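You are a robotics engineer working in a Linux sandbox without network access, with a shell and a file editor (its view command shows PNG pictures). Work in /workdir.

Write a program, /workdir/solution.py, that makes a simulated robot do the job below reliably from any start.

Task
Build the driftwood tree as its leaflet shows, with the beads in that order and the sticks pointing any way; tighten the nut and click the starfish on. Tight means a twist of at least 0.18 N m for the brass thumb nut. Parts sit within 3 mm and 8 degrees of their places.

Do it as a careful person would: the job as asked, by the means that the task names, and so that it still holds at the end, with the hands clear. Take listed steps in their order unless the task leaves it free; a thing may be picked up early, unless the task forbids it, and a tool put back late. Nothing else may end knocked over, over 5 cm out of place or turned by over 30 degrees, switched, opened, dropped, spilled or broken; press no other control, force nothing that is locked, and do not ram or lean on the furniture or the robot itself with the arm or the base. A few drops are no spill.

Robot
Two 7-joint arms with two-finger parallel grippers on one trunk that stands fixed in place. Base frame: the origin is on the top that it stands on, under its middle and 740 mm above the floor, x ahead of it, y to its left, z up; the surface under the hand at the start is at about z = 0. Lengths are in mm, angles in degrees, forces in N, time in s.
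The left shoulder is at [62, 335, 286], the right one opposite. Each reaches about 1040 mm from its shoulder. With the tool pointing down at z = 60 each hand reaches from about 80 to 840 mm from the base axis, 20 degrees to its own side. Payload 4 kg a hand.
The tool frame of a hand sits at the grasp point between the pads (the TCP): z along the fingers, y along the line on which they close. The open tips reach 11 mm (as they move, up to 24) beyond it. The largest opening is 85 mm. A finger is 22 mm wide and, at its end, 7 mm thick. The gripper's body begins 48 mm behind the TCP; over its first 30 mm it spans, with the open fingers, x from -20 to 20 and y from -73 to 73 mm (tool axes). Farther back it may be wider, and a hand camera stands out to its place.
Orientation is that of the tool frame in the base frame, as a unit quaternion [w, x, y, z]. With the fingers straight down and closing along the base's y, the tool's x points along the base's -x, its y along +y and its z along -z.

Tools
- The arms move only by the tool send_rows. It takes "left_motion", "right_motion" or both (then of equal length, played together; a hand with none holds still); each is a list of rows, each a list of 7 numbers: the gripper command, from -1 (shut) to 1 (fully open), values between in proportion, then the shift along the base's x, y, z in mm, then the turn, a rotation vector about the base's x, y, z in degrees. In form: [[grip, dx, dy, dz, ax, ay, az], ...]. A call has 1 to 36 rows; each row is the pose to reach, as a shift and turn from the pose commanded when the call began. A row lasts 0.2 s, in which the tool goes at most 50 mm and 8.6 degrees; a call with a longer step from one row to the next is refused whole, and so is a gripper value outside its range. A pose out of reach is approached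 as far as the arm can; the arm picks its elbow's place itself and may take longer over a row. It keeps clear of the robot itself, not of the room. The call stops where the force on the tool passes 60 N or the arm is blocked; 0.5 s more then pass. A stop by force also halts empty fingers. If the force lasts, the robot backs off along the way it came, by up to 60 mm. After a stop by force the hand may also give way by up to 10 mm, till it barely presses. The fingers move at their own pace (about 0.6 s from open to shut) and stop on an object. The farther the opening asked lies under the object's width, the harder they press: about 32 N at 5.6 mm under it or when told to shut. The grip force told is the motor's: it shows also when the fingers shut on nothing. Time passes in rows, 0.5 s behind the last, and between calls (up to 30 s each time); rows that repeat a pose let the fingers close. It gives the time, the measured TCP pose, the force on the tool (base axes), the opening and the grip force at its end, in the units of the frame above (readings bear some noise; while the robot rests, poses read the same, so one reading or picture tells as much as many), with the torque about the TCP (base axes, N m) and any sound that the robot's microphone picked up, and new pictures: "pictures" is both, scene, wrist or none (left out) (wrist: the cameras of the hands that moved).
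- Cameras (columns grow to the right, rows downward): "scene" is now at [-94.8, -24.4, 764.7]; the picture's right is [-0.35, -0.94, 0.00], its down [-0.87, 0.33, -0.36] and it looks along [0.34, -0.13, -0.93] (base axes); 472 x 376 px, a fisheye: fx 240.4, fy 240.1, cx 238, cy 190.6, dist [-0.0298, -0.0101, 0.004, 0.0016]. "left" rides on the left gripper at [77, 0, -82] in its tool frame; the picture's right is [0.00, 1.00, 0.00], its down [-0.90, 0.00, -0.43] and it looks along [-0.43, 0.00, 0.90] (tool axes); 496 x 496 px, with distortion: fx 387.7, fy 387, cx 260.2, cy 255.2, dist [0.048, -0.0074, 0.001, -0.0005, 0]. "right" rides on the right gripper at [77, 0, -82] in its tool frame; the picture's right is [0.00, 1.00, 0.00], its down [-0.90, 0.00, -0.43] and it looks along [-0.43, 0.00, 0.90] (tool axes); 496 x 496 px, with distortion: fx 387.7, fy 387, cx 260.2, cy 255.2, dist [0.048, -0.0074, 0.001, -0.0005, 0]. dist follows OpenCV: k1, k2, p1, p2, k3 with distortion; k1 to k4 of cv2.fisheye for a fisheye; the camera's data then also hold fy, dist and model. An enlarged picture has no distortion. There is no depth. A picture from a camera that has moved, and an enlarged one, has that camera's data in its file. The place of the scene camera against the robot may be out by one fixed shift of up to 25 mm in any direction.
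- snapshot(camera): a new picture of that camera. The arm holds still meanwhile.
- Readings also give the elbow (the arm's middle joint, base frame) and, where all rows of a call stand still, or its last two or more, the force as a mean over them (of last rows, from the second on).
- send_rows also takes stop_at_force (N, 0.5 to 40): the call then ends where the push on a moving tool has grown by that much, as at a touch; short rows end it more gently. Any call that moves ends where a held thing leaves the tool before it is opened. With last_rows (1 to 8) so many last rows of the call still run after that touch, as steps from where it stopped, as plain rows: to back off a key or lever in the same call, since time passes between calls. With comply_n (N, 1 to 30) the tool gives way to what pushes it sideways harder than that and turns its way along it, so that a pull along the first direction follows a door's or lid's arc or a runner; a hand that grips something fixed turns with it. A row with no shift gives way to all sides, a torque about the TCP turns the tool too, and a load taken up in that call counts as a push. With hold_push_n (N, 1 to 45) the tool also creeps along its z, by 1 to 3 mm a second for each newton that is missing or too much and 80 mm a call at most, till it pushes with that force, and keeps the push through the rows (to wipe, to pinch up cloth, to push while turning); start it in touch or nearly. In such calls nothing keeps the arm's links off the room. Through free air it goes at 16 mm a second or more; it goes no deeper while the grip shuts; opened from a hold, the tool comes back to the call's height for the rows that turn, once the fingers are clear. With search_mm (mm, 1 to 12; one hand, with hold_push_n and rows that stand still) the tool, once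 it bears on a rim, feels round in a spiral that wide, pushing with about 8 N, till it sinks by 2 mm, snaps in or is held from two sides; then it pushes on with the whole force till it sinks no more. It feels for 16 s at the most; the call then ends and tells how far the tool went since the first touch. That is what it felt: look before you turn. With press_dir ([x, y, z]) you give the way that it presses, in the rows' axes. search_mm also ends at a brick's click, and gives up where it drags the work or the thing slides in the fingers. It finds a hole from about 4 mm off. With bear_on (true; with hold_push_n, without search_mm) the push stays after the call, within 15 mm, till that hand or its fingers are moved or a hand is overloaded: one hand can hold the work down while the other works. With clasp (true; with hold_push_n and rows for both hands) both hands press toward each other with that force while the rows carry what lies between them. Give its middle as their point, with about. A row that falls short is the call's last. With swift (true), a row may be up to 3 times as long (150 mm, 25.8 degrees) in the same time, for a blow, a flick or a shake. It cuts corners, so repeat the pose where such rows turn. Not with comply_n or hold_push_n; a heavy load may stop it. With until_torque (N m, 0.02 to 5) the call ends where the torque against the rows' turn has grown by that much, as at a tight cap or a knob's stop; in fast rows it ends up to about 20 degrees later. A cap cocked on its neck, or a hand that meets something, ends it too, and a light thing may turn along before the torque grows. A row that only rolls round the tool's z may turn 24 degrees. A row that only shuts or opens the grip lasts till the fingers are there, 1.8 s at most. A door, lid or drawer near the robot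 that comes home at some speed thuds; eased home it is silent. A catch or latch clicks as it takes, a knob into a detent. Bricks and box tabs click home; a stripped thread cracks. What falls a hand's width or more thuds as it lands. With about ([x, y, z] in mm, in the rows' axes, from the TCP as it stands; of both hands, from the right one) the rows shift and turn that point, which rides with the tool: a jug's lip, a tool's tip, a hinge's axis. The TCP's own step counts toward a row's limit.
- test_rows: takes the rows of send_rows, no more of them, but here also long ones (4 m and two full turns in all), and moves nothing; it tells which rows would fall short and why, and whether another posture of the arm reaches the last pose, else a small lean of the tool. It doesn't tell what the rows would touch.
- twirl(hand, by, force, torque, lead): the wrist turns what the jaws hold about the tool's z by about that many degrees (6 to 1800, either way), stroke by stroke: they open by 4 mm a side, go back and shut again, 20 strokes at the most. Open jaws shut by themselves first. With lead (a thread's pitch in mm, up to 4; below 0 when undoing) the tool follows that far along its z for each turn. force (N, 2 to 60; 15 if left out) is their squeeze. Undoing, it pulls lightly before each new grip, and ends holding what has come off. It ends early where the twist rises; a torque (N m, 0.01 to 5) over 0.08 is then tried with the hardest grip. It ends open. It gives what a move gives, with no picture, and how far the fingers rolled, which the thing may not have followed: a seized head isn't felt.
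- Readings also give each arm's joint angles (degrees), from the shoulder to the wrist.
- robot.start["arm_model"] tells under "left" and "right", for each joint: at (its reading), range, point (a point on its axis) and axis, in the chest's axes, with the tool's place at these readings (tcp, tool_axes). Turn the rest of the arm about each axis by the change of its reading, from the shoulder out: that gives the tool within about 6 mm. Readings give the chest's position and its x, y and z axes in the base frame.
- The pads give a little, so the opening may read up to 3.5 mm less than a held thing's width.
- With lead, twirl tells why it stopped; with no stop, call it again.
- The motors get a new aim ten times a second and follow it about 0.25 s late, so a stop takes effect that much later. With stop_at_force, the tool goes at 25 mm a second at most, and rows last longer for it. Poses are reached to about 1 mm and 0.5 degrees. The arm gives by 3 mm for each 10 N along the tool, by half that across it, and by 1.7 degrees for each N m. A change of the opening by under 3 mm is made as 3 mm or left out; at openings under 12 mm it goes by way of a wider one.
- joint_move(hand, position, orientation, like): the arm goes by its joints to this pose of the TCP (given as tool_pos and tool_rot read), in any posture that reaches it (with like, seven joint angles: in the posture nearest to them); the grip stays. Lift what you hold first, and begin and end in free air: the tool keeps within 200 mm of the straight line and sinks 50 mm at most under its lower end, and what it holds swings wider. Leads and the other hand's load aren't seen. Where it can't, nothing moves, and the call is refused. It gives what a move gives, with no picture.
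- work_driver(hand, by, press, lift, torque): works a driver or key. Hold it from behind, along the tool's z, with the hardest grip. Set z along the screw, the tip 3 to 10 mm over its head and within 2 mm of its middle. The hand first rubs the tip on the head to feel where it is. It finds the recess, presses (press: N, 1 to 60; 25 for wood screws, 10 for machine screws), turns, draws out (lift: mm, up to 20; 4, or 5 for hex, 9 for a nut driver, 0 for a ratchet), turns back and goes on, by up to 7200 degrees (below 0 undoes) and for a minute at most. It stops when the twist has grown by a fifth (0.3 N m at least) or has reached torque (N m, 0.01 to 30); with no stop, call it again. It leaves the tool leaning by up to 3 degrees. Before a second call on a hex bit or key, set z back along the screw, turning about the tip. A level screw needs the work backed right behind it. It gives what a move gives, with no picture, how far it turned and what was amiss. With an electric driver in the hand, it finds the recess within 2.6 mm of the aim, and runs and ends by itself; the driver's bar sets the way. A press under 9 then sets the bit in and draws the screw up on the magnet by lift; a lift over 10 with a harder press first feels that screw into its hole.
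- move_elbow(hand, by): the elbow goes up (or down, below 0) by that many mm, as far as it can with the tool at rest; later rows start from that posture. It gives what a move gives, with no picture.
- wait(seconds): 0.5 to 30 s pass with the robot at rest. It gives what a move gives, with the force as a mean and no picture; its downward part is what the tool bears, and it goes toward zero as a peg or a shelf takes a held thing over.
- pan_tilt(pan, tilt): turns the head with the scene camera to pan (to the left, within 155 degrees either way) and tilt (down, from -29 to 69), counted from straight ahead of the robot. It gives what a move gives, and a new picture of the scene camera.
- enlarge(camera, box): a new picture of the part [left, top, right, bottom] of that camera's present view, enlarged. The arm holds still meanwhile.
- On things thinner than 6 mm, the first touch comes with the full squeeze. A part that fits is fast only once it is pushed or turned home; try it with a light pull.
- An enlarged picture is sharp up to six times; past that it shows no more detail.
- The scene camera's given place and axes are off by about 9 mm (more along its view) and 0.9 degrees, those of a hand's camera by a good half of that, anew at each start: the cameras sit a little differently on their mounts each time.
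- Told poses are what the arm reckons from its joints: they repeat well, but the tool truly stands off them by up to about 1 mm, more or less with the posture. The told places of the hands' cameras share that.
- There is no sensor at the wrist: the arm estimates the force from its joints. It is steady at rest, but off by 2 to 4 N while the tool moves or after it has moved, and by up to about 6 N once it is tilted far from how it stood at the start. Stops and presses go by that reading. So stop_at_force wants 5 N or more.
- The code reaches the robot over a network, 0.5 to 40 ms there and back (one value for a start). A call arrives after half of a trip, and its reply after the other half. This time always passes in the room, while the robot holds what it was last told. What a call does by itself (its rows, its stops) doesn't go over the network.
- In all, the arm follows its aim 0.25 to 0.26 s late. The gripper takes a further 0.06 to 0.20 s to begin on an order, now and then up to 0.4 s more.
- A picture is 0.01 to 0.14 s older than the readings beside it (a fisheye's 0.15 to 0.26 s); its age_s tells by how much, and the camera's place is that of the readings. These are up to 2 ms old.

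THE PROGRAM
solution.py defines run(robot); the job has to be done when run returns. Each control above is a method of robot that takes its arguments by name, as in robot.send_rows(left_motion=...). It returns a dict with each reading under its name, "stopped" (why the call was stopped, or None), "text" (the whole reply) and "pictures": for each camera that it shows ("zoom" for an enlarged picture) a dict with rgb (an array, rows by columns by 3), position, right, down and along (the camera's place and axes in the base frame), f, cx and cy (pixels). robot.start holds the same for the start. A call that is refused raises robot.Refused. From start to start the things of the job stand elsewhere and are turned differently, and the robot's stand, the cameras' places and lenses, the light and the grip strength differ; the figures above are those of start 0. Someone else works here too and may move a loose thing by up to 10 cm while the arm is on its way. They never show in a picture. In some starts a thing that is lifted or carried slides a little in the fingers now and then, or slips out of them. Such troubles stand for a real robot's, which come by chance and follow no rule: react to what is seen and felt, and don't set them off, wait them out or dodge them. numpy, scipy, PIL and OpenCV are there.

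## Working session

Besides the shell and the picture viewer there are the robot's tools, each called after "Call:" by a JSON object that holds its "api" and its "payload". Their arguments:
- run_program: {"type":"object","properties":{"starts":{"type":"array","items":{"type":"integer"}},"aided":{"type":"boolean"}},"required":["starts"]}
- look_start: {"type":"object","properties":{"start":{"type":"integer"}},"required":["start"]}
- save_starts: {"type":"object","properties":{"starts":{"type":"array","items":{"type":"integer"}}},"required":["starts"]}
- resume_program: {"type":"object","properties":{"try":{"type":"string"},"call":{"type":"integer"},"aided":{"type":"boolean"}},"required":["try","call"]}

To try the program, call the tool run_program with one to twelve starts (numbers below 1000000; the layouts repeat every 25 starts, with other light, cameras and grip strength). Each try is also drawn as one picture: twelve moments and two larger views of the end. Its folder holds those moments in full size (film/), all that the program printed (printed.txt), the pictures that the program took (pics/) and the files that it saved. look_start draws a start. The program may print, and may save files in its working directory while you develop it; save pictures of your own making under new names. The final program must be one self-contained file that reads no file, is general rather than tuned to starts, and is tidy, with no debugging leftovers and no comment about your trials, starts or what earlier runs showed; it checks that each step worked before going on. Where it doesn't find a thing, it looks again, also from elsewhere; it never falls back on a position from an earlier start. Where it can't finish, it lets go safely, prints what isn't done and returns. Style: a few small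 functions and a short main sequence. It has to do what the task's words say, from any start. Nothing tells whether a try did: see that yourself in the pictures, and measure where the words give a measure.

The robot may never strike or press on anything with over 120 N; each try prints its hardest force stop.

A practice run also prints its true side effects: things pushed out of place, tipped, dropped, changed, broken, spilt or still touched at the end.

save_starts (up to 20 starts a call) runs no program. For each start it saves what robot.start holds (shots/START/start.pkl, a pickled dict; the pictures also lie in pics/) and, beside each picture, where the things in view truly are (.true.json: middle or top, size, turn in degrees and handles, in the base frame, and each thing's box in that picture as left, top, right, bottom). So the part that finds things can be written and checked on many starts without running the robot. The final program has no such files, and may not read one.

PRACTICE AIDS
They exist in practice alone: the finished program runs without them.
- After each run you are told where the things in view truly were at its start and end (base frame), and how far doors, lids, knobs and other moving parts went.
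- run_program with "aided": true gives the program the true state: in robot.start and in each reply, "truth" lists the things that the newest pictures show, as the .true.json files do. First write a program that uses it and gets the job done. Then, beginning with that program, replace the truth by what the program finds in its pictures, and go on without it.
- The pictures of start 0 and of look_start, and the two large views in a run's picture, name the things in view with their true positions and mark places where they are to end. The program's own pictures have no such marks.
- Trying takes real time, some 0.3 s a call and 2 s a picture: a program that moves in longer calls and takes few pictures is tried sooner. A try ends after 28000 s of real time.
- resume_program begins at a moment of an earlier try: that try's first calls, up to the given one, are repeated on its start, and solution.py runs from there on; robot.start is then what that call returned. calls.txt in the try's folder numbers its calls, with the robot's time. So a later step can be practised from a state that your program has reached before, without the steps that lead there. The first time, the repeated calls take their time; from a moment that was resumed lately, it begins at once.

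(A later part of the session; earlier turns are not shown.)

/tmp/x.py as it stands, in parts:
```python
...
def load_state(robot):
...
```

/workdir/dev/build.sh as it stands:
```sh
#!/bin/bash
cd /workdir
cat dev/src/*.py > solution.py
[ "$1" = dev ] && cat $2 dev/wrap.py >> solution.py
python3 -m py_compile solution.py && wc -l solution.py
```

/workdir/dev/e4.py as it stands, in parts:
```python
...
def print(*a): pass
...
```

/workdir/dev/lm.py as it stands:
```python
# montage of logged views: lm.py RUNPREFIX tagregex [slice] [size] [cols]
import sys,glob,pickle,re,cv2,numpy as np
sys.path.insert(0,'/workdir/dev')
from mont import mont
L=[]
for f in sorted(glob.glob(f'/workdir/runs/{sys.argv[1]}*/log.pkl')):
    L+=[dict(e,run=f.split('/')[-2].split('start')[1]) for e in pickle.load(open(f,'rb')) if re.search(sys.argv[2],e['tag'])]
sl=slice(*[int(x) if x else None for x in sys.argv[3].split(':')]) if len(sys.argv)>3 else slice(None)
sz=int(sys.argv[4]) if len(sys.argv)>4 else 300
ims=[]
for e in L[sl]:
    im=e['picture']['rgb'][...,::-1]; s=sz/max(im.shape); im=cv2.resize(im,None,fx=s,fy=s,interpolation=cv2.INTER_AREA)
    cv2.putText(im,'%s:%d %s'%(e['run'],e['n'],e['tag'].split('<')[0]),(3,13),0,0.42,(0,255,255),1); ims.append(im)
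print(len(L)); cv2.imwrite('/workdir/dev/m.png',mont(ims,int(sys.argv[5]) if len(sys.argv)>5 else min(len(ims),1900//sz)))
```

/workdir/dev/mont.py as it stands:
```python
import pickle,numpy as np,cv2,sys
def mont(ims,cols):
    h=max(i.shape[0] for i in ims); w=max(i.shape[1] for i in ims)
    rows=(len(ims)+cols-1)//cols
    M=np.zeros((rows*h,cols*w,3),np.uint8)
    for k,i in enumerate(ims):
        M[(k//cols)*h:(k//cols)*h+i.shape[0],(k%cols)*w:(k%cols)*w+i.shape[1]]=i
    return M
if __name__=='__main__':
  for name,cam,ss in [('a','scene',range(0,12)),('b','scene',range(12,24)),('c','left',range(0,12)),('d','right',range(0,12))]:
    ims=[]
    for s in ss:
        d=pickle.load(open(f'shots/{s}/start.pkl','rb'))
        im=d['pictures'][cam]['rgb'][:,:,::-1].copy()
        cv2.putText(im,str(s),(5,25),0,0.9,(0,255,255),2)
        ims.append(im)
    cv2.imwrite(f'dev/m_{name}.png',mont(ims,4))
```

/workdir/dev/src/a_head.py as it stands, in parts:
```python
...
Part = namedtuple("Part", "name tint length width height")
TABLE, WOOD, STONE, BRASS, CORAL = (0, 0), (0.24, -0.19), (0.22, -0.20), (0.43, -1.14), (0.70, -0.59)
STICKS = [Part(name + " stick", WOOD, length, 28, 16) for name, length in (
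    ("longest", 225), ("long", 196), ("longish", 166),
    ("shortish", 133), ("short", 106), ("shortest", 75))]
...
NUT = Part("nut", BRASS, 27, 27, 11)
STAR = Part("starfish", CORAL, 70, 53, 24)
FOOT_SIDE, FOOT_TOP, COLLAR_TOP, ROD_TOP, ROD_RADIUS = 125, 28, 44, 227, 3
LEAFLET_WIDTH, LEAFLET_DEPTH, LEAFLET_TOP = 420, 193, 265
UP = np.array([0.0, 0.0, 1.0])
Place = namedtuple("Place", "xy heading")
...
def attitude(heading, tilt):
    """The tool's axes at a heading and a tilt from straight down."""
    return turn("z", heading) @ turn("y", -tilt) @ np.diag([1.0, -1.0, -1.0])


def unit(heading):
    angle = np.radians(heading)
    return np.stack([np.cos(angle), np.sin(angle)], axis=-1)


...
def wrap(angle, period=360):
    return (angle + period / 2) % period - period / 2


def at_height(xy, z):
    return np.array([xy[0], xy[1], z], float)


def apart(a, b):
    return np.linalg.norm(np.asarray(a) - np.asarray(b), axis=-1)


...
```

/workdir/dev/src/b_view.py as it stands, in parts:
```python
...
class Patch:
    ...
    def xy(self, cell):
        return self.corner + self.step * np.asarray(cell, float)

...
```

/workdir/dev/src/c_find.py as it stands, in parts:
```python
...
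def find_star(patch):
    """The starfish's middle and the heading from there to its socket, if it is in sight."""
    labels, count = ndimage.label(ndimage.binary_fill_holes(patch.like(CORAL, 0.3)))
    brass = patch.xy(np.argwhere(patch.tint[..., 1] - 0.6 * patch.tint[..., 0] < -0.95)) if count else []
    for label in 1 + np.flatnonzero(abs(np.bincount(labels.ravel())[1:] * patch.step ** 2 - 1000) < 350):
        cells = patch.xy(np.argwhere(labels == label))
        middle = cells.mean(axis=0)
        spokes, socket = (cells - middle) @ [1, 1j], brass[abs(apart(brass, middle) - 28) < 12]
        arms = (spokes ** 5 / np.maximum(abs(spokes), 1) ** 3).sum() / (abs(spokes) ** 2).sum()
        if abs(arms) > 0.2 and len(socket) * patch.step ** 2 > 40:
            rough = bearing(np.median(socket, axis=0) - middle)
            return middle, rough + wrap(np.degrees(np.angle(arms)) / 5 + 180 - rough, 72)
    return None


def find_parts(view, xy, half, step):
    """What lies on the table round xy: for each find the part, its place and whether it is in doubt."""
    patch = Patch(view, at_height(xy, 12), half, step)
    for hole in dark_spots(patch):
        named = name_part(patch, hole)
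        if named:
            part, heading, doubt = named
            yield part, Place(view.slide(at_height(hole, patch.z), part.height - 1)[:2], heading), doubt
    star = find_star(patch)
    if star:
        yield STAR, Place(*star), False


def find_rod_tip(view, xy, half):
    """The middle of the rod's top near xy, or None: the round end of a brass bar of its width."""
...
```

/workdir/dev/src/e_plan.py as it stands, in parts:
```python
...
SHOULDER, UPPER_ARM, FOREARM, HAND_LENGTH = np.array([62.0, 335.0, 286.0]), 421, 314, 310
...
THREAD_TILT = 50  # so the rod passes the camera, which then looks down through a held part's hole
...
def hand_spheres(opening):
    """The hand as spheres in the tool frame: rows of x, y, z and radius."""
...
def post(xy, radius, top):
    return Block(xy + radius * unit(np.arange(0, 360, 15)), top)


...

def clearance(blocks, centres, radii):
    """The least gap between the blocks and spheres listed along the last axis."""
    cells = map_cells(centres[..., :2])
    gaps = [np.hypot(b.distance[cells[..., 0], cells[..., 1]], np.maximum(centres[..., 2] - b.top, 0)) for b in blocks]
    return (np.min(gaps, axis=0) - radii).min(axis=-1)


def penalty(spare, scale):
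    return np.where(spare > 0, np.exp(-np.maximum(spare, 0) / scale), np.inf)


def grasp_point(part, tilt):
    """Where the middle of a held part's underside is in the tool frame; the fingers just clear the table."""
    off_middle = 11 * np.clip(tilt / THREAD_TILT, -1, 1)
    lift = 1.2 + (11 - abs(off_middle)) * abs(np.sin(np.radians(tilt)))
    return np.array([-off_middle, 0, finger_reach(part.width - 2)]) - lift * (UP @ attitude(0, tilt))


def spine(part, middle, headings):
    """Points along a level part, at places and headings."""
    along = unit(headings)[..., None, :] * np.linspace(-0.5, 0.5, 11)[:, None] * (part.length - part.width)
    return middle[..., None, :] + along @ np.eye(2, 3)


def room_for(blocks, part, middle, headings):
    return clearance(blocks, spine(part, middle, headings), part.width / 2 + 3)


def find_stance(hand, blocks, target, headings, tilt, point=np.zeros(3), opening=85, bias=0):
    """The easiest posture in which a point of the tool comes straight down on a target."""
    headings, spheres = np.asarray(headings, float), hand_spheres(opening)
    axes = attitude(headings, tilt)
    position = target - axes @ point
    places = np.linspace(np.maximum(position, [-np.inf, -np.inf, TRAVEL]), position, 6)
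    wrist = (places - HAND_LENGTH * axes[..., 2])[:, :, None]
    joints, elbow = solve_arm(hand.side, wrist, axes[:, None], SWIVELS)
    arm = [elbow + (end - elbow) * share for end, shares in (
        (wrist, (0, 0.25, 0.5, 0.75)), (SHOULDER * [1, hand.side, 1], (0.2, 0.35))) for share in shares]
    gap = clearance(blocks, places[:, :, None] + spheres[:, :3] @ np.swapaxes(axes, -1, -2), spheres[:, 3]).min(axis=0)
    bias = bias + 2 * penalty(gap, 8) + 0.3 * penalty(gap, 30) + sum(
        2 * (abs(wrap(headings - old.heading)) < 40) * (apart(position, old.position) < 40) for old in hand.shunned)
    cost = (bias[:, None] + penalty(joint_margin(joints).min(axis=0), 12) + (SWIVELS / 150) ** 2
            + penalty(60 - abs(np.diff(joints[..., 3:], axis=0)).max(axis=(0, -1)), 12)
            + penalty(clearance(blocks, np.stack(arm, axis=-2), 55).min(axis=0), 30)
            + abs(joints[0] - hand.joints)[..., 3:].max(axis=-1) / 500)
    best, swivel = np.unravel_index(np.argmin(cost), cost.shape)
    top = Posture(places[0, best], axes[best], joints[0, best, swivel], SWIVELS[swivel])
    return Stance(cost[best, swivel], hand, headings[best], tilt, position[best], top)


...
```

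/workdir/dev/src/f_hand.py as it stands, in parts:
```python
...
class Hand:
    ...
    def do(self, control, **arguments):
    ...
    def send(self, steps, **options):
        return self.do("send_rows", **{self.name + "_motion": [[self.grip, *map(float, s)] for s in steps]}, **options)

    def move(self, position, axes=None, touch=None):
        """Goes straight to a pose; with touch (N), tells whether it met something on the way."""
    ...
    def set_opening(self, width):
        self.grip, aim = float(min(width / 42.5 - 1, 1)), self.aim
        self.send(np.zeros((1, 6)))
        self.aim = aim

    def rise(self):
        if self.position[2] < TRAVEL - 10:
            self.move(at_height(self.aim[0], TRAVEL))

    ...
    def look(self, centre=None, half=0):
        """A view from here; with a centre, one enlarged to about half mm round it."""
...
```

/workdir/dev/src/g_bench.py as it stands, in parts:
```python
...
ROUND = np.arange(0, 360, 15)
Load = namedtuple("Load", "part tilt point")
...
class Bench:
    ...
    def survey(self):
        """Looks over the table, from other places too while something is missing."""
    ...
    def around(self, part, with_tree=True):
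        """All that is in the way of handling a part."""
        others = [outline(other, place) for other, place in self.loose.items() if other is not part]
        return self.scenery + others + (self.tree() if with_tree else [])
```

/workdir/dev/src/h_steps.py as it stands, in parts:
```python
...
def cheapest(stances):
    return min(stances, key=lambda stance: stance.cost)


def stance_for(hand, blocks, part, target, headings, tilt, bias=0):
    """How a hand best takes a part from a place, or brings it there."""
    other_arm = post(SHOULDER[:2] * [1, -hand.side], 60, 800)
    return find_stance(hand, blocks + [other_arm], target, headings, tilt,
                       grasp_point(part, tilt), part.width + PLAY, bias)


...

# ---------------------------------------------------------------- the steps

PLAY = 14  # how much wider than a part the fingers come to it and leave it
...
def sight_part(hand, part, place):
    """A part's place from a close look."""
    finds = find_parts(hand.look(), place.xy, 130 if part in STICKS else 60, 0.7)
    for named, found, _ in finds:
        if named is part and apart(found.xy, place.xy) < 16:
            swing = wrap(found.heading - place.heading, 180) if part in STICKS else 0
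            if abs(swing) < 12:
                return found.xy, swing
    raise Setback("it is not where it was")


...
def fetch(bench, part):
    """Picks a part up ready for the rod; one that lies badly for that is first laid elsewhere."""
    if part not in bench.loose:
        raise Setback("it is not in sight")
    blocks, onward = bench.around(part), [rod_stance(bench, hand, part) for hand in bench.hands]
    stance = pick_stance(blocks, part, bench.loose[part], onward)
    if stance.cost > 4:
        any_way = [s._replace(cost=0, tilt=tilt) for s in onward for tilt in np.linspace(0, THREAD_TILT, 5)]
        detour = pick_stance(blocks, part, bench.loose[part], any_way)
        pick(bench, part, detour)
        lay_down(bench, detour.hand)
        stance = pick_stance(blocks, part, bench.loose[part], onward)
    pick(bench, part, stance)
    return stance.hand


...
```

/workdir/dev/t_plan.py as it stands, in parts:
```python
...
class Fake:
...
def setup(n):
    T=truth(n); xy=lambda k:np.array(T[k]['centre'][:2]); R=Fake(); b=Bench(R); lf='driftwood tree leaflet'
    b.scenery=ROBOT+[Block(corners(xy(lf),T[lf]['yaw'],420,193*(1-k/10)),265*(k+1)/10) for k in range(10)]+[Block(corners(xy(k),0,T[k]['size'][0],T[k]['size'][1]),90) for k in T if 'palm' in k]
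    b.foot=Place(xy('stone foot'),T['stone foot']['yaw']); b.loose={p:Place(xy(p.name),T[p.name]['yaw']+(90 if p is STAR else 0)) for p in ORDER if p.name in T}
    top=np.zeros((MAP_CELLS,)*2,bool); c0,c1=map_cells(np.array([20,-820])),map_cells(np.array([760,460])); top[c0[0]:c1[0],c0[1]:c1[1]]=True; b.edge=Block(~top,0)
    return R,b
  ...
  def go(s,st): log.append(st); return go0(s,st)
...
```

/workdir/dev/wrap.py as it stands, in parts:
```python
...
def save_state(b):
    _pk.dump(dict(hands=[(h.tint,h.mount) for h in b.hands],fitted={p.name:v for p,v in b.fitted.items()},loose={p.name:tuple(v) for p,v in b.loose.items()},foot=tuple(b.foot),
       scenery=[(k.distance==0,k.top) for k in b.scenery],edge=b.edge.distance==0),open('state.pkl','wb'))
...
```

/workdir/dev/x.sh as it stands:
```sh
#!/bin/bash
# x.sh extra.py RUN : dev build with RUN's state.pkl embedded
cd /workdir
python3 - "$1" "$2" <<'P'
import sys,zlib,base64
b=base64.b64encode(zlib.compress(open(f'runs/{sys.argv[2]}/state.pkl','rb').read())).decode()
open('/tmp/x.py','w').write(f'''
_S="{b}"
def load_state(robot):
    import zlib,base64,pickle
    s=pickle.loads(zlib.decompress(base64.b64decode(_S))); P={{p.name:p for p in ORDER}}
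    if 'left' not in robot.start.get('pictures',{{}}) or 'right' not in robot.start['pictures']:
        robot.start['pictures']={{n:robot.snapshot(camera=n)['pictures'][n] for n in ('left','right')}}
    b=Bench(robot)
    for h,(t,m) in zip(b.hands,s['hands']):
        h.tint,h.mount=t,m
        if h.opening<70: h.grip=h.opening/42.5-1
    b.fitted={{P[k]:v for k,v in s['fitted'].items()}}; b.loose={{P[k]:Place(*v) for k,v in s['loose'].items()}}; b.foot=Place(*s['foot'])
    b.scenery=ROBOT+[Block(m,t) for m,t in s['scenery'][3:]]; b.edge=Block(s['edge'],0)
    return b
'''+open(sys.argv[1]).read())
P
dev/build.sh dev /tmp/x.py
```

View /workdir/dev/m.png

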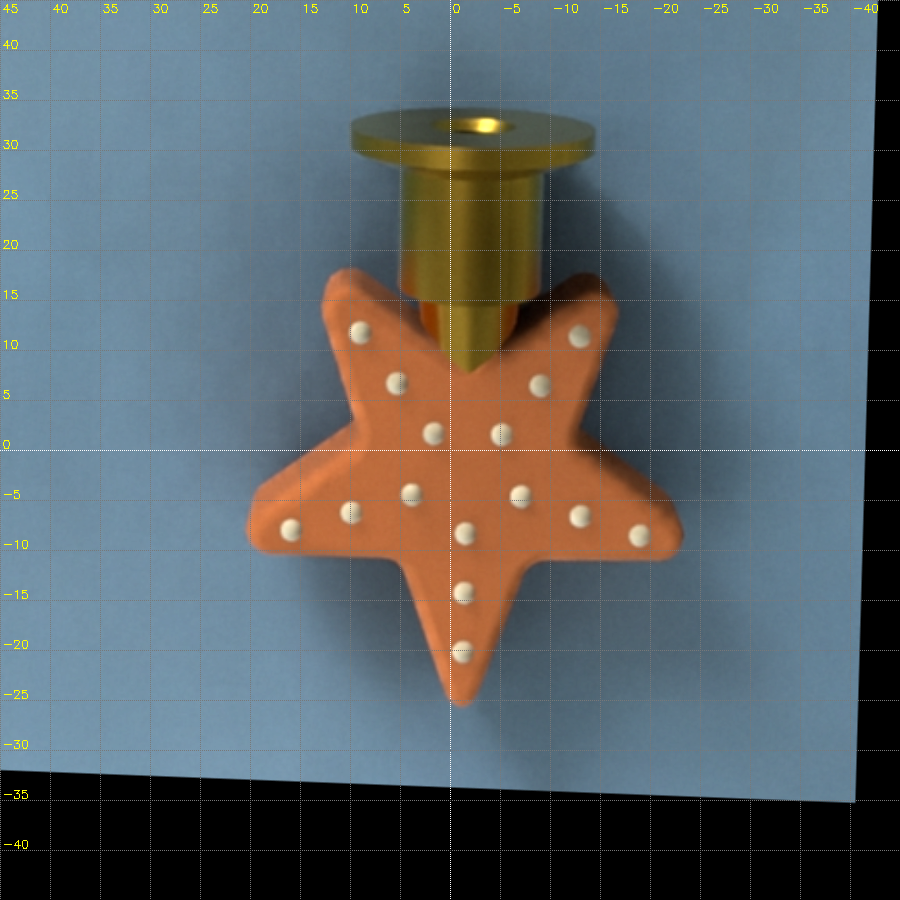

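```bash
cd /workdir; python3 - <<'E'
def sub(f,a,b,n=1):
    s=open(f).read(); assert s.count(a)>=1,(f,a); open(f,'w').write(s.replace(a,b,n))
sub('dev/src/a_head.py','''STAR = Part("starfish", CORAL, 70, 53, 24)
''','''STAR = Part("starfish", CORAL, 80, 29, 24)  # placed and gripped at the tips of its two legs
STAR_MIDDLE, STAR_MOUTH, STAR_LEAN = -16, np.array([18, 0, 12]), 97  # as it lies, from there along its heading
''')
sub('dev/src/c_find.py','''    """The starfish's middle and the heading from there to its socket, if it is in sight."""''','''    """The starfish's place, with the heading in which its socket points, if it is in sight."""''')
sub('dev/src/c_find.py','''            return middle, rough + wrap(np.degrees(np.angle(arms)) / 5 + 180 - rough, 72)''','''            heading = rough + wrap(np.degrees(np.angle(arms)) / 5 + 180 - rough, 72)
            return Place(middle - STAR_MIDDLE * unit(heading), heading)''')
sub('dev/src/c_find.py','yield STAR, Place(*star), False','yield STAR, star, False')
sub('dev/src/e_plan.py','''    lift = 1.2 + (11 - abs(off_middle)) * abs(np.sin(np.radians(tilt)))''','''    lift = (3.5 if part is NUT else 1.2) + (11 - off_middle) * np.sin(np.radians(tilt))''')
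sub('dev/src/e_plan.py','11 * np.clip(tilt / THREAD_TILT, -1, 1)','11 * tilt / THREAD_TILT')
f='dev/src/h_steps.py'
s=open(f).read()
a=s.index('def stance_for'); b=s.index('# ---------------------------------------------------------------- the steps')
s=s[:a]+'''def ready_hold(part):
    """The tilt at which a part is picked for the rod, the tilt there, and its hole's mouth in the tool frame."""
    tilt = 0 if part is NUT else THREAD_TILT
    if part is STAR:
        return tilt, tilt - STAR_LEAN, grasp_point(part, tilt) + STAR_MOUTH @ attitude(0, tilt)
    return tilt, tilt, grasp_point(part, tilt)


def table_stance(hand, blocks, part, place, tilt, bias=0):
    """How a hand best takes a part from a place on the table, or lays it there."""
    headings = place.heading + ([0] if part is STAR else [0, 180] if part in STICKS else ROUND)
    return find_stance(hand, blocks, at_height(place.xy, 0), headings, tilt, grasp_point(part, tilt), part.width + PLAY, bias)


def rod_stance(bench, hand, part):
    """A way onto the rod that leaves room to get at the parts still on the table."""
    blocks, seat = bench.around(part, with_tree=False), at_height(bench.foot.xy, bench.seat())
    bias, spines = penalty(room_for(blocks, part, seat, ROUND), 10), spine(part, seat, ROUND)[..., :2]
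    for other, place in bench.loose.items():
        if other is not part:
            bias += np.exp((80 - apart(spines, place.xy).min(axis=1)) / 25)
    return find_stance(hand, blocks, seat, ROUND, *ready_hold(part)[1:], part.width + PLAY, bias)


def pick_stance(blocks, part, place, onward):
    """The best grip from which the same hand goes on to one of the onward stances."""
    return cheapest(table_stance(s.hand, blocks, part, place, ready_hold(part)[0], s.cost) for s in onward)


def lay_stance(bench, hand):
    """A way to a free spot from which the held part can be taken to the rod."""
    part, tilt, _ = hand.load
    blocks, onward = bench.around(part), [rod_stance(bench, h, part) for h in bench.hands]
    spots = np.mgrid[170:580:30, -700:450:30, 0:1].reshape(3, -1).T
    room = room_for(blocks + [bench.edge], part, spots[:, None], ROUND)
    lays = []
    for index in np.argsort(-np.minimum(room, 45) + bench.dice.uniform(0, 20, room.shape), axis=None)[:80]:
        spot, heading = np.unravel_index(index, room.shape)
        place = Place(spots[spot, :2], ROUND[heading])
        bias = penalty(room[spot, heading], 15) + min(pick_stance(blocks, part, place, onward).cost, 20)
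        lays.append(table_stance(hand, blocks, part, place, tilt, bias))
    return cheapest(lays)


'''+s[b:]
s=s.replace("place.heading + ([0] if part is STAR else [0, 180] if part in STICKS else ROUND)","np.add(place.heading, [0] if part is STAR else [0, 180] if part in STICKS else ROUND)")
s=s.replace('''        any_way = [s._replace(cost=0, tilt=tilt) for s in onward for tilt in np.linspace(0, THREAD_TILT, 5)]
        detour = pick_stance(blocks, part, bench.loose[part], any_way)
''','''        detour = cheapest(table_stance(hand, blocks, part, bench.loose[part], tilt)
                          for hand in bench.hands for tilt in np.linspace(0, THREAD_TILT, 7))
''')
s=s.replace("if part in STICKS else 0\n","if part.length > part.width else 0\n")
s=s.replace("130 if part in STICKS else 60","part.length / 2 + 45")
open(f,'w').write(s)
sub('dev/src/e_plan.py','''    headings, spheres = np.asarray(headings, float), hand_spheres(opening)
''','''    headings, spheres, blocks = np.asarray(headings, float), hand_spheres(opening), blocks + [OTHER_ARM[hand.side]]
''')
sub('dev/src/e_plan.py','''

def clearance''','''OTHER_ARM = {side: post(SHOULDER[:2] * [1, -side], 60, 800) for side in (1, -1)}


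def clearance''')
sub('dev/t_plan.py',"Place(xy(p.name),T[p.name]['yaw']+(90 if p is STAR else 0))","(Place(xy(p.name),T[p.name]['yaw']) if p is not STAR else Place(xy(p.name)+15*unit(T[p.name]['yaw']+90),T[p.name]['yaw']+90))")
E
cat > dev/x_star1.py <<'E'
def say(r): print(r['time'],[l for l in r['text'].split('\n') if not l.startswith(('left_','right_','chest','head','time'))],r[H+'_wrist_force'],[k for k in r if not k.startswith(('left_','right_','chest','head','time','text','pict','stopped','truth'))])
def tr(robot): return [(x['centre'],x['yaw'],x['tilt']) for x in robot.snapshot(camera=H)['truth'] if 'starf' in x['name']]
def run(robot):
    global H
    bench=load_state(robot); bench.fitted[NUT]=0; bench.loose.pop(NUT)
    bench.loose[STAR]=Place(np.array([519.7,-386.3])+16*unit(-8.2),-8.2)
    hand=fetch(bench,STAR); H=hand.name; point=hand.load.point; print(hand.opening)
    c=lambda: hand.position+hand.axes@(point+np.array([0,0,10])@attitude(0,50))
    hand.look(c(),40)
    B=ready_hold(STAR)[2]
    st=rod_stance(bench,hand,STAR); print(st.cost,st.heading)
    bench.go(st); hand.look(c(),40); print(tr(robot)); save_state(bench)
    hand.move(st.position+at_height(-30*unit(st.heading),60)); v=hand.look(at_height(bench.foot.xy,ROD_TOP),22); print(find_rod_tip(v,bench.foot.xy,14),bench.foot.xy)
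    hand.move(st.position+30*UP); hand.move(st.position+20*UP); hand.look(c(),40); print(tr(robot))
    for k in range(3):
        r=hand.send(np.outer(np.arange(1,9),[0,0,-3,0,0,0]),stop_at_force=(7,12,20)[k]); say(r); print((hand.position+hand.axes@B).round(1),tr(robot)); hand.look(c(),40)
E
dev/x.sh dev/x_star1.py 017_start0
```

```text
1022 solution.py
```

Call:
{"api": "resume_program", "payload": {"try": "017_start0", "call": 407, "aided": true}}

```text
start 0: the program ran to its end; ended at 824 s after 2 calls; force stops 0; side effects: none; picture: runs/021_start0/film.png
truly, at the start (base frame, mm): stone foot middle [306.0, -57.0, 114.0], turned -87.0 degrees; longest driftwood stick middle [452.0, 123.0, 8.0], turned -81.0 degrees; green sea glass bead middle [451.0, -472.0, 6.0], turned -167.0 degrees; long driftwood stick middle [175.0, -268.0, 8.0], turned 85.0 degrees; longish driftwood stick middle [190.0, 49.0, 8.0], turned -97.0 degrees; white sea glass bead middle [436.0, -225.0, 6.0], turned 9.0 degrees; shortish driftwood stick middle [352.0, -302.0, 8.0], turned 152.0 degrees; short driftwood stick middle [350.0, 241.0, 8.0], turned -74.0 degrees; shortest driftwood stick middle [152.0, 192.0, 8.0], turned 46.0 degrees; brass thumb nut middle [465.0, -66.0, 6.0], turned 88.0 degrees; starfish topper middle [521.0, -385.0, 8.0], turned -97.0 degrees; driftwood tree leaflet middle [637.0, -60.0, 133.0], turned -89.0 degrees
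truly, at the end (base frame, mm): stone foot middle [306.0, -57.0, 114.0], turned -87.0 degrees; longest driftwood stick middle [306.0, -56.0, 52.0], turned -120.0 degrees; long driftwood stick middle [306.0, -56.0, 80.0], turned -75.0 degrees; longish driftwood stick middle [306.0, -55.0, 108.0], turned 60.0 degrees; shortish driftwood stick middle [305.0, -56.0, 136.0], turned 60.0 degrees; short driftwood stick middle [306.0, -58.0, 164.0], turned -59.0 degrees; shortest driftwood stick middle [307.0, -55.0, 192.0], turned 60.0 degrees; brass thumb nut middle [306.0, -57.0, 205.0], turned 74.0 degrees; starfish topper middle [521.0, -385.0, 8.0], turned -97.0 degrees; driftwood tree leaflet middle [637.0, -60.0, 133.0], turned -89.0 degrees; keeper cottage middle [270.0, 535.0, 19.0], turned -90.0 degrees
lution.py", line 962, in run
    bench=load_state(robot); bench.fitted[NUT]=0; bench.loose.pop(NUT)
                                                  ~~~~~~~~~~~~~~~^^^^^
KeyError: Part(name='nut', tint=(0.43, -1.14), length=27, width=27, height=11)
```

```bash
cd /workdir/dev; python3 lm.py 021 '^' 3: 380 5
```

```text
0Traceback (most recent call last):
  File "/workdir/dev/lm.py", line 14, in <module>
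    print(len(L)); cv2.imwrite('/workdir/dev/m.png',mont(ims,int(sys.argv[5]) if len(sys.argv)>5 else min(len(ims),1900//sz)))
                                                    ~~~~^^^^^^^^^^^^^^^^^^^^^^^^^^^^^^^^^^^^^^^^^^^^^^^^^^^^^^^^^^^^^^^^^^^^^
  File "/workdir/dev/mont.py", line 3, in mont
    h=max(i.shape[0] for i in ims); w=max(i.shape[1] for i in ims)
ValueError: max() iterable argument is empty
```

```bash
cd /workdir; sed -i 's/; bench.loose.pop(NUT)//' dev/x_star1.py; dev/x.sh dev/x_star1.py 017_start0
```

```text
1022 solution.py
```

Call:
{"api": "resume_program", "payload": {"try": "017_start0", "call": 407, "aided": true}}

```text
start 0: the program ran to its end; ended at 844 s after 14 calls; force stops 0; side effects: none; picture: runs/022_start0/film.png
truly, at the start (base frame, mm): stone foot middle [306.0, -57.0, 114.0], turned -87.0 degrees; longest driftwood stick middle [452.0, 123.0, 8.0], turned -81.0 degrees; green sea glass bead middle [451.0, -472.0, 6.0], turned -167.0 degrees; long driftwood stick middle [175.0, -268.0, 8.0], turned 85.0 degrees; longish driftwood stick middle [190.0, 49.0, 8.0], turned -97.0 degrees; white sea glass bead middle [436.0, -225.0, 6.0], turned 9.0 degrees; shortish driftwood stick middle [352.0, -302.0, 8.0], turned 152.0 degrees; short driftwood stick middle [350.0, 241.0, 8.0], turned -74.0 degrees; shortest driftwood stick middle [152.0, 192.0, 8.0], turned 46.0 degrees; brass thumb nut middle [465.0, -66.0, 6.0], turned 88.0 degrees; starfish topper middle [521.0, -385.0, 8.0], turned -97.0 degrees; driftwood tree leaflet middle [637.0, -60.0, 133.0], turned -89.0 degrees
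truly, at the end (base frame, mm): stone foot middle [306.0, -57.0, 114.0], turned -87.0 degrees; longest driftwood stick middle [306.0, -56.0, 52.0], turned -120.0 degrees; long driftwood stick middle [306.0, -56.0, 80.0], turned -75.0 degrees; longish driftwood stick middle [306.0, -55.0, 108.0], turned 60.0 degrees; shortish driftwood stick middle [305.0, -56.0, 136.0], turned 60.0 degrees; short driftwood stick middle [306.0, -58.0, 164.0], turned -59.0 degrees; shortest driftwood stick middle [307.0, -55.0, 192.0], turned 60.0 degrees; brass thumb nut middle [306.0, -57.0, 205.0], turned 74.0 degrees; starfish topper middle [521.0, -385.0, 8.0], turned -98.0 degrees; driftwood tree leaflet middle [637.0, -60.0, 133.0], turned -89.0 degrees; keeper cottage middle [270.0, 535.0, 19.0], turned -90.0 degrees
12 the fingers did not close on it
ng)
  File "solution.py", line 852, in fetch
    pick(bench, part, detour)
    ~~~~^^^^^^^^^^^^^^^^^^^^^
  File "solution.py", line 822, in pick
    raise Setback("the fingers did not close on it")
<run_path>.Setback: the fingers did not close on it
```

```bash
cd /workdir/dev; python3 lm.py 022 '^' 2: 380 5
```

```text
2Traceback (most recent call last):
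  File "/workdir/dev/lm.py", line 14, in <module>
    print(len(L)); cv2.imwrite('/workdir/dev/m.png',mont(ims,int(sys.argv[5]) if len(sys.argv)>5 else min(len(ims),1900//sz)))
                                                    ~~~~^^^^^^^^^^^^^^^^^^^^^^^^^^^^^^^^^^^^^^^^^^^^^^^^^^^^^^^^^^^^^^^^^^^^^
  File "/workdir/dev/mont.py", line 3, in mont
    h=max(i.shape[0] for i in ims); w=max(i.shape[1] for i in ims)
ValueError: max() iterable argument is empty
```

```bash
cd /workdir; grep -v "^ *File\|^  *[~^]" runs/022_start0/dev.txt | head -14 | cut -c1-200
```

```text
   stance right cost 0.5 head -8.2 tilt 0.0 [ 535.5 -388.6   24.7] [-24  25 -29  68  12  90 -11]
1 l swing<park<go<_go<pick t 825.0 [330.1 559.7 460.3] w 41.9 F [ 0.4 -1.2 -1.2] q [-48 -10   3  93 -12  76  32] 
2 r swing<go<_go<pick<fetch t 833.0 [ 535.7 -388.9  359.6] w 42.4 F [-1.5 -1.3 -2.9] q [-23  25 -26  67  11  90 -10] 
3 r set_opening<pick<fetch t 834.1 [ 535.8 -388.9  360.1] w 85.1 F [-1.3 -0.8 -2.5] q [-23  25 -26  67  11  90 -10] 
4 r move<pick<fetch t 836.0 [ 535.5 -388.5  174.6] w 85.1 F [-1.2 -1.  -0.9] q [-23  33 -24  91  15  60 -14] 
6 r move<pick<fetch t 837.4 [ 535.4 -387.5   69.2] w 85.1 F [-0.2 -0.1  0.1] q [-20  42 -20  98  19  44 -17] 
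8 r set_opening<pick<fetch t 838.5 [ 535.6 -387.6   69.7] w 42.9 F [ 0.6 -0.8 -1.3] q [-20  41 -20  98  19  44 -17] 
9 r move<pick<fetch t 839.3 [ 536.  -388.2   54.7] w 42.9 F [-3.3 -0.9 -0.7] q [-20  43 -20  98  20  43 -18] 
10 r move<pick<fetch t 841.0 [ 536.3 -388.    24.1] w 42.9 F [-1.4 -0.5  1.3] q [-19  46 -18  99  22  38 -19] 
11 r set_opening<pick<fetch t 842.6 [ 536.  -388.1   25. ] w 32.8 F [-1.8  0.2  0.2] q [-19  46 -18  99  21  39 -19] 
12 r set_opening<pick<fetch t 843.5 [ 536.  -388.1   24.9] w 43.2 F [-1.8  0.2  0.1] q [-19  46 -18  99  21  39 -19] 
   SETBACK the fingers did not close on it
Traceback (most recent call last):
```

```bash
cd /workdir; sed -i 's/CORAL, 80, 29, 24/CORAL, 80, 35, 24/' dev/src/a_head.py; dev/x.sh dev/x_star1.py 017_start0
```

```text
1022 solution.py
```

Call:
{"api": "resume_program", "payload": {"try": "017_start0", "call": 407, "aided": true}}

```text
start 0: the program ran to its end; ended at 884 s after 40 calls; force stops 0; side effects: none; picture: runs/023_start0/film.png
truly, at the start (base frame, mm): stone foot middle [306.0, -57.0, 114.0], turned -87.0 degrees; longest driftwood stick middle [452.0, 123.0, 8.0], turned -81.0 degrees; green sea glass bead middle [451.0, -472.0, 6.0], turned -167.0 degrees; long driftwood stick middle [175.0, -268.0, 8.0], turned 85.0 degrees; longish driftwood stick middle [190.0, 49.0, 8.0], turned -97.0 degrees; white sea glass bead middle [436.0, -225.0, 6.0], turned 9.0 degrees; shortish driftwood stick middle [352.0, -302.0, 8.0], turned 152.0 degrees; short driftwood stick middle [350.0, 241.0, 8.0], turned -74.0 degrees; shortest driftwood stick middle [152.0, 192.0, 8.0], turned 46.0 degrees; brass thumb nut middle [465.0, -66.0, 6.0], turned 88.0 degrees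; starfish topper middle [521.0, -385.0, 8.0], turned -97.0 degrees; driftwood tree leaflet middle [637.0, -60.0, 133.0], turned -89.0 degrees
truly, at the end (base frame, mm): stone foot middle [306.0, -57.0, 114.0], turned -87.0 degrees; longest driftwood stick middle [306.0, -56.0, 52.0], turned -120.0 degrees; long driftwood stick middle [306.0, -56.0, 80.0], turned -75.0 degrees; longish driftwood stick middle [306.0, -55.0, 108.0], turned 60.0 degrees; shortish driftwood stick middle [305.0, -56.0, 136.0], turned 60.0 degrees; short driftwood stick middle [306.0, -58.0, 164.0], turned -59.0 degrees; shortest driftwood stick middle [307.0, -55.0, 192.0], turned 60.0 degrees; brass thumb nut middle [306.0, -57.0, 205.0], turned 74.0 degrees; starfish topper middle [144.0, -192.0, 17.0], turned -77.0 degrees; driftwood tree leaflet middle [637.0, -60.0, 133.0], turned -89.0 degrees; keeper cottage middle [270.0, 535.0, 19.0], turned -90.0 degrees
33.3
0.24951198333800478 315.0
[([306.0, -56.0, 362.0], -141.0, 1)]
37 it slipped out of the fingers
 "solution.py", line 993, in _do
    try: return _do0(self,control,**k)
                ~~~~^^^^^^^^^^^^^^^^^^
  File "solution.py", line 547, in do
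    raise Setback("it slipped out of the fingers")
<run_path>.Setback: it slipped out of the fingers
```

```bash
cd /workdir/dev; python3 lm.py 023 '^' 2: 380 5;  grep -E "set_open|stance" ../runs/023_start0/dev.txt | cut -c1-130
```

```text
6
   stance right cost 0.5 head -8.2 tilt 0.0 [ 535.5 -388.6   24.2] [-24  25 -29  68  12  90 -11]
3 r set_opening<pick<fetch t 834.1 [ 535.3 -388.5  359.9] w 85.1 F [-1.5 -1.2 -2.7] q [-23  25 -26  67  11  90 -10] 
8 r set_opening<pick<fetch t 838.4 [ 535.8 -387.7   69.7] w 49.3 F [-0.6 -0.1 -0.7] q [-20  42 -20  98  19  44 -17] 
11 r set_opening<pick<fetch t 842.4 [ 536.  -387.8   24.1] w 32.8 F [-1.1  0.5  1.7] q [-19  46 -19  99  22  39 -19] 
   stance right cost 1.1 head 270.0 tilt 0.0 [ 500.  -370.    24.2] [ 33  26  61  76 -22  91 -65]
18 r set_opening<let_go<lay_down<fetch t 857.2 [ 499.9 -370.3   24.3] w 49.3 F [-1.9 -1.   0.4] q [ 21  47  41 108 -45  42 -44] 
   stance right cost 0.7 head 270.0 tilt 50 [ 499.9 -359.7   24.4] [  56   34   51   82   24   84 -103]
21 r set_opening<pick<fetch t 864.2 [ 500.  -359.4  359.6] w 85.1 F [-1.7 -0.1 -2.3] q [  56   33   51   84   25   83 -102] 
26 r set_opening<pick<fetch t 868.7 [ 500.4 -355.4   69.4] w 49.3 F [-1.4 -1.5  0. ] q [  51   60   42   99   14   51 -120] 
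29 r set_opening<pick<fetch t 872.2 [ 500.5 -355.4   24.4] w 33.3 F [-1.6  1.2  1.2] q [  50   65   41   98   12   47 -122] 
   stance right cost 0.2 head 315.0 tilt -47 [318.8 -67.6 237.8] [-25  29 -60  92 -21  83 -75]
```

View /workdir/dev/m.png

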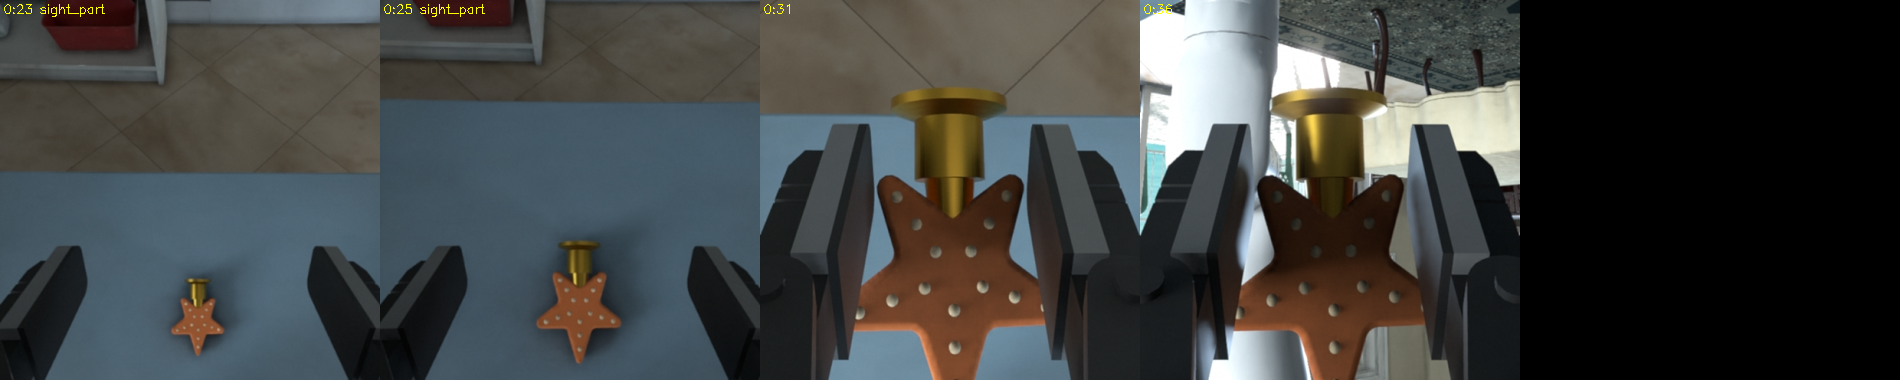

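```bash
cd /workdir; grep -E "^3[0-9] " runs/023_start0/dev.txt | cut -c1-260
```

```text
30 r move<rise<pick<fetch t 875.1 [ 500.4 -355.9  360. ] w 33.3 F [-1.1  0.7 -3.2] q [  56   33   51   83   24   84 -102] 
32 r swing<go<_go t 877.6 [ 472.7 -295.6  318.6] w 33.3 F [ 0.5 -1.4 -2.1] q [ 20  18  12  84   6  84 -90] 
33 r swing<go<_go t 879.9 [ 435.9 -196.9  320.1] w 33.3 F [-0.9 -2.2 -1.1] q [ -7  19 -23  85  -7  84 -82] 
34 r swing<go<_go t 881.8 [352.  -93.7 345.2] w 33.3 F [ 0.1 -1.5 -2.3] q [-21  26 -50  89 -18  85 -75] 
35 r swing<go<_go t 882.8 [318.6 -67.4 360. ] w 33.3 F [-0.7 -0.9 -1.8] q [-23  29 -57  91 -22  84 -73] 
37 r move t 883.8 [302.6 -51.2 312.9] w 0.0 F [-0.8 -2.   0.6] q [-20  31 -55  98 -22  75 -71] heard: thud | stopped in row 3 (right hand): the held thing left the tool; the commanded pose is now the measured one
```

```bash
cd /workdir; tail -5 runs/023_start0/calls.txt; cat > dev/x_star2.py <<'E'
def say(r): print(r['time'],[l for l in r['text'].split('\n') if not l.startswith(('left_','right_','chest','head','time'))],r[H+'_wrist_force'],[k for k in r if not k.startswith(('left_','right_','chest','head','time','text','pict','stopped','truth'))])
def tr(robot): return [(x['centre'],x['yaw'],x['tilt']) for x in robot.snapshot(camera=H)['truth'] if 'starf' in x['name']]
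def run(robot):
    global H
    bench=load_state(robot); hand=bench.hands[1]; hand.grip=-1.; H='right'; point=grasp_point(STAR,50); hand.load=Load(STAR,50,point)
    c=lambda: hand.position+hand.axes@(point+np.array([0,0,10])@attitude(0,50))
    B=ready_hold(STAR)[2]; axes=attitude(315,-47); P=at_height(bench.foot.xy,211)-axes@B
    for k in range(4):
        hand.move(P+at_height(-30*unit(315),60),axes); hand.rise()
    hand.look(c(),40)
    hand.move(P+at_height(-30*unit(315),60)); v=hand.look(at_height(bench.foot.xy,ROD_TOP),22); print(find_rod_tip(v,bench.foot.xy,14),bench.foot.xy)
    hand.move(P+30*UP); hand.move(P+20*UP); hand.look(c(),40); print(tr(robot))
    for k in range(3):
        r=hand.send(np.outer(np.arange(1,9),[0,0,-3,0,0,0]),stop_at_force=(7,12,20)[k]); say(r); print((hand.position+hand.axes@B).round(1),tr(robot)); hand.look(c(),40)
E
dev/x.sh dev/x_star2.py 023_start0
```

```text
443 881.8 s joint_move
444 882.8 s joint_move
445 882.8 s enlarge
446 882.9 s snapshot
447 883.8 s send_rows
1020 solution.py
```

Call:
{"api": "resume_program", "payload": {"try": "023_start0", "call": 446, "aided": true}}

```text
start 0: the program ran to its end; ended at 884 s after 3 calls; force stops 0; side effects: none; picture: runs/024_start0/film.png
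truly, at the start (base frame, mm): stone foot middle [306.0, -57.0, 114.0], turned -87.0 degrees; longest driftwood stick middle [452.0, 123.0, 8.0], turned -81.0 degrees; green sea glass bead middle [451.0, -472.0, 6.0], turned -167.0 degrees; long driftwood stick middle [175.0, -268.0, 8.0], turned 85.0 degrees; longish driftwood stick middle [190.0, 49.0, 8.0], turned -97.0 degrees; white sea glass bead middle [436.0, -225.0, 6.0], turned 9.0 degrees; shortish driftwood stick middle [352.0, -302.0, 8.0], turned 152.0 degrees; short driftwood stick middle [350.0, 241.0, 8.0], turned -74.0 degrees; shortest driftwood stick middle [152.0, 192.0, 8.0], turned 46.0 degrees; brass thumb nut middle [465.0, -66.0, 6.0], turned 88.0 degrees; starfish topper middle [521.0, -385.0, 8.0], turned -97.0 degrees; driftwood tree leaflet middle [637.0, -60.0, 133.0], turned -89.0 degrees
truly, at the end (base frame, mm): stone foot middle [306.0, -57.0, 114.0], turned -87.0 degrees; longest driftwood stick middle [306.0, -56.0, 52.0], turned -120.0 degrees; long driftwood stick middle [306.0, -56.0, 80.0], turned -75.0 degrees; longish driftwood stick middle [306.0, -55.0, 108.0], turned 60.0 degrees; shortish driftwood stick middle [305.0, -56.0, 136.0], turned 60.0 degrees; short driftwood stick middle [306.0, -58.0, 164.0], turned -59.0 degrees; shortest driftwood stick middle [307.0, -55.0, 192.0], turned 60.0 degrees; brass thumb nut middle [306.0, -57.0, 205.0], turned 74.0 degrees; starfish topper middle [168.0, -18.0, 9.0], turned -175.0 degrees; driftwood tree leaflet middle [637.0, -60.0, 133.0], turned -89.0 degrees; keeper cottage middle [270.0, 535.0, 19.0], turned -90.0 degrees
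1 it slipped out of the fingers
 "solution.py", line 991, in _do
    try: return _do0(self,control,**k)
                ~~~~^^^^^^^^^^^^^^^^^^
  File "solution.py", line 547, in do
    raise Setback("it slipped out of the fingers")
<run_path>.Setback: it slipped out of the fingers
```

```bash
cd /workdir; cat > dev/x_star3.py <<'E'
def run(robot):
    bench=load_state(robot); hand=bench.hands[1]; hand.grip=-1.; H='right'; point=grasp_point(STAR,50); hand.load=Load(STAR,50,point)
    c=lambda: hand.position+hand.axes@(point+np.array([0,0,10])@attitude(0,50))
    hand.do('wait',seconds=10); hand.look(c(),40); print(hand.opening)
    for k in range(8):
        r=hand.send(np.outer(np.arange(1,6),[0,0,2,0,0,0])); print(k,hand.opening,r['right_grasp_force'],end='; '); hand.look(c(),40)
E
dev/x.sh dev/x_star3.py 023_start0; grep -E "^1 " runs/024_start0/dev.txt | cut -c1-250
```

```text
1012 solution.py
1 r move t 883.9 [303.4 -51.5 313.6] w 0.0 F [-0.9 -2.   0.9] q [-20  31 -55  98 -21  76 -71] heard: thud | stopped in row 3 (right hand): the held thing left the tool; the commanded pose is now the measured one
```

Call:
{"api": "resume_program", "payload": {"try": "023_start0", "call": 446}}

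```text
start 0: the program ran to its end; ended at 893 s after 3 calls; force stops 0; side effects: none; picture: runs/025_start0/film.png
truly, at the start (base frame, mm): stone foot middle [306.0, -57.0, 114.0], turned -87.0 degrees; longest driftwood stick middle [452.0, 123.0, 8.0], turned -81.0 degrees; green sea glass bead middle [451.0, -472.0, 6.0], turned -167.0 degrees; long driftwood stick middle [175.0, -268.0, 8.0], turned 85.0 degrees; longish driftwood stick middle [190.0, 49.0, 8.0], turned -97.0 degrees; white sea glass bead middle [436.0, -225.0, 6.0], turned 9.0 degrees; shortish driftwood stick middle [352.0, -302.0, 8.0], turned 152.0 degrees; short driftwood stick middle [350.0, 241.0, 8.0], turned -74.0 degrees; shortest driftwood stick middle [152.0, 192.0, 8.0], turned 46.0 degrees; brass thumb nut middle [465.0, -66.0, 6.0], turned 88.0 degrees; starfish topper middle [521.0, -385.0, 8.0], turned -97.0 degrees; driftwood tree leaflet middle [637.0, -60.0, 133.0], turned -89.0 degrees
truly, at the end (base frame, mm): stone foot middle [306.0, -57.0, 114.0], turned -87.0 degrees; longest driftwood stick middle [306.0, -56.0, 52.0], turned -120.0 degrees; long driftwood stick middle [306.0, -56.0, 80.0], turned -75.0 degrees; longish driftwood stick middle [306.0, -55.0, 108.0], turned 60.0 degrees; shortish driftwood stick middle [305.0, -56.0, 136.0], turned 60.0 degrees; short driftwood stick middle [306.0, -58.0, 164.0], turned -59.0 degrees; shortest driftwood stick middle [307.0, -55.0, 192.0], turned 60.0 degrees; brass thumb nut middle [306.0, -57.0, 205.0], turned 74.0 degrees; starfish topper middle [217.0, 67.0, 8.0], turned 135.0 degrees; driftwood tree leaflet middle [637.0, -60.0, 133.0], turned -89.0 degrees; keeper cottage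 middle [270.0, 535.0, 19.0], turned -90.0 degrees
1 it slipped out of the fingers
 "solution.py", line 983, in _do
    try: return _do0(self,control,**k)
                ~~~~^^^^^^^^^^^^^^^^^^
  File "solution.py", line 547, in do
    raise Setback("it slipped out of the fingers")
<run_path>.Setback: it slipped out of the fingers
```

```bash
cd /workdir
tail -2 runs/025_start0/calls.txt; cat > dev/x_star4.py <<'E'
def say(r): print(r['time'],[l for l in r['text'].split('\n') if not l.startswith(('left_','right_','chest','head','time'))],r[H+'_wrist_force'],[k for k in r if not k.startswith(('left_','right_','chest','head','time','text','pict','stopped','truth'))])
def tr(robot): return [(x['centre'],x['yaw'],x['tilt']) for x in robot.snapshot(camera=H)['truth'] if 'starf' in x['name']]
def run(robot):
    global H
    bench=load_state(robot); bench.hands[1].set_opening(85); bench.survey(); print(bench.loose,bench.foot)
    hand=fetch(bench,STAR); H=hand.name; point=hand.load.point; print(hand.opening)
    c=lambda: hand.position+hand.axes@(point+np.array([0,0,10])@attitude(0,50))
    hand.look(c(),40)
    B=ready_hold(STAR)[2]
    st=rod_stance(bench,hand,STAR); print(st.cost,st.heading)
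    bench.go(st); hand.look(c(),40); print(tr(robot))
    hand.move(st.position+at_height(-30*unit(st.heading),60)); v=hand.look(at_height(bench.foot.xy,ROD_TOP),22); xy=find_rod_tip(v,bench.foot.xy,14); print(xy)
    bench.foot=Place(xy,bench.foot.heading); P=at_height(xy,211)-hand.aim[1]@B; save_state(bench)
    hand.move(P+30*UP); hand.move(P+20*UP); hand.look(c(),40); print(tr(robot))
    for k in range(3):
        r=hand.send(np.outer(np.arange(1,9),[0,0,-3,0,0,0]),stop_at_force=(7,12,20)[k]); say(r); print((hand.position+hand.axes@B).round(1),tr(robot)); hand.look(c(),40)
E
dev/x.sh dev/x_star4.py 023_start0
```

```text
448 882.9 s snapshot
449 893.5 s wait
1022 solution.py
```

Call:
{"api": "resume_program", "payload": {"try": "025_start0", "call": 449, "aided": true}}

```text
start 0: the program ran to its end; ended at 971 s after 37 calls; force stops 0; side effects: dw star is still touched; picture: runs/026_start0/film.png
truly, at the start (base frame, mm): stone foot middle [306.0, -57.0, 114.0], turned -87.0 degrees; longest driftwood stick middle [452.0, 123.0, 8.0], turned -81.0 degrees; green sea glass bead middle [451.0, -472.0, 6.0], turned -167.0 degrees; long driftwood stick middle [175.0, -268.0, 8.0], turned 85.0 degrees; longish driftwood stick middle [190.0, 49.0, 8.0], turned -97.0 degrees; white sea glass bead middle [436.0, -225.0, 6.0], turned 9.0 degrees; shortish driftwood stick middle [352.0, -302.0, 8.0], turned 152.0 degrees; short driftwood stick middle [350.0, 241.0, 8.0], turned -74.0 degrees; shortest driftwood stick middle [152.0, 192.0, 8.0], turned 46.0 degrees; brass thumb nut middle [465.0, -66.0, 6.0], turned 88.0 degrees; starfish topper middle [521.0, -385.0, 8.0], turned -97.0 degrees; driftwood tree leaflet middle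 [637.0, -60.0, 133.0], turned -89.0 degrees
truly, at the end (base frame, mm): stone foot middle [306.0, -57.0, 114.0], turned -87.0 degrees; longest driftwood stick middle [306.0, -56.0, 52.0], turned -120.0 degrees; long driftwood stick middle [306.0, -56.0, 80.0], turned -75.0 degrees; longish driftwood stick middle [306.0, -55.0, 108.0], turned 60.0 degrees; shortish driftwood stick middle [305.0, -56.0, 136.0], turned 60.0 degrees; short driftwood stick middle [306.0, -58.0, 164.0], turned -59.0 degrees; shortest driftwood stick middle [307.0, -55.0, 192.0], turned 60.0 degrees; brass thumb nut middle [306.0, -57.0, 205.0], turned 74.0 degrees; starfish topper middle [217.0, 67.0, 343.0], turned 133.0 degrees; keeper cottage middle [270.0, 535.0, 19.0], turned -90.0 degrees
{Part(name='starfish', tint=(0.7, -0.59), length=80, width=35, height=24): Place(xy=array([225.61061276,  74.41295481]), heading=np.float64(45.89054950162857))} Place(xy=array([306.39241171, -55.50046788]), heading=6)
35 joint_move was refused: it found no way there; nothing moved
urn _do0(self,control,**k)
                ~~~~^^^^^^^^^^^^^^^^^^
  File "solution.py", line 543, in do
    raise Setback(f"{control} was refused: {refusal}") from None
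<run_path>.Setback: joint_move was refused: it found no way there; nothing moved
```

```bash
cd /workdir/dev; python3 lm.py 026 '^$' : 380 4;  grep -E "stance" ../runs/026_start0/dev.txt | tail -4| cut -c1-130
```

```text
0
   stance right cost 0.9 head 0.0 tilt 41.7 [431.5 170.   25.7] [ 59  33 -24  68  55  78 -90]
    bench.go(stance).move(stance.position + 25 * UP)
    dbg('   stance',st.hand.name,'cost',float(st.cost),'head',float(st.heading),'tilt',st.tilt,st.position,np.round(st.top.joints)
    stance.hand.swing(stance.top, self.scenery + self.tree())Traceback (most recent call last):
  File "/workdir/dev/lm.py", line 14, in <module>
    print(len(L)); cv2.imwrite('/workdir/dev/m.png',mont(ims,int(sys.argv[5]) if len(sys.argv)>5 else min(len(ims),1900//sz)))
                                                    ~~~~^^^^^^^^^^^^^^^^^^^^^^^^^^^^^^^^^^^^^^^^^^^^^^^^^^^^^^^^^^^^^^^^^^^^^
  File "/workdir/dev/mont.py", line 3, in mont
    h=max(i.shape[0] for i in ims); w=max(i.shape[1] for i in ims)
ValueError: max() iterable argument is empty
```

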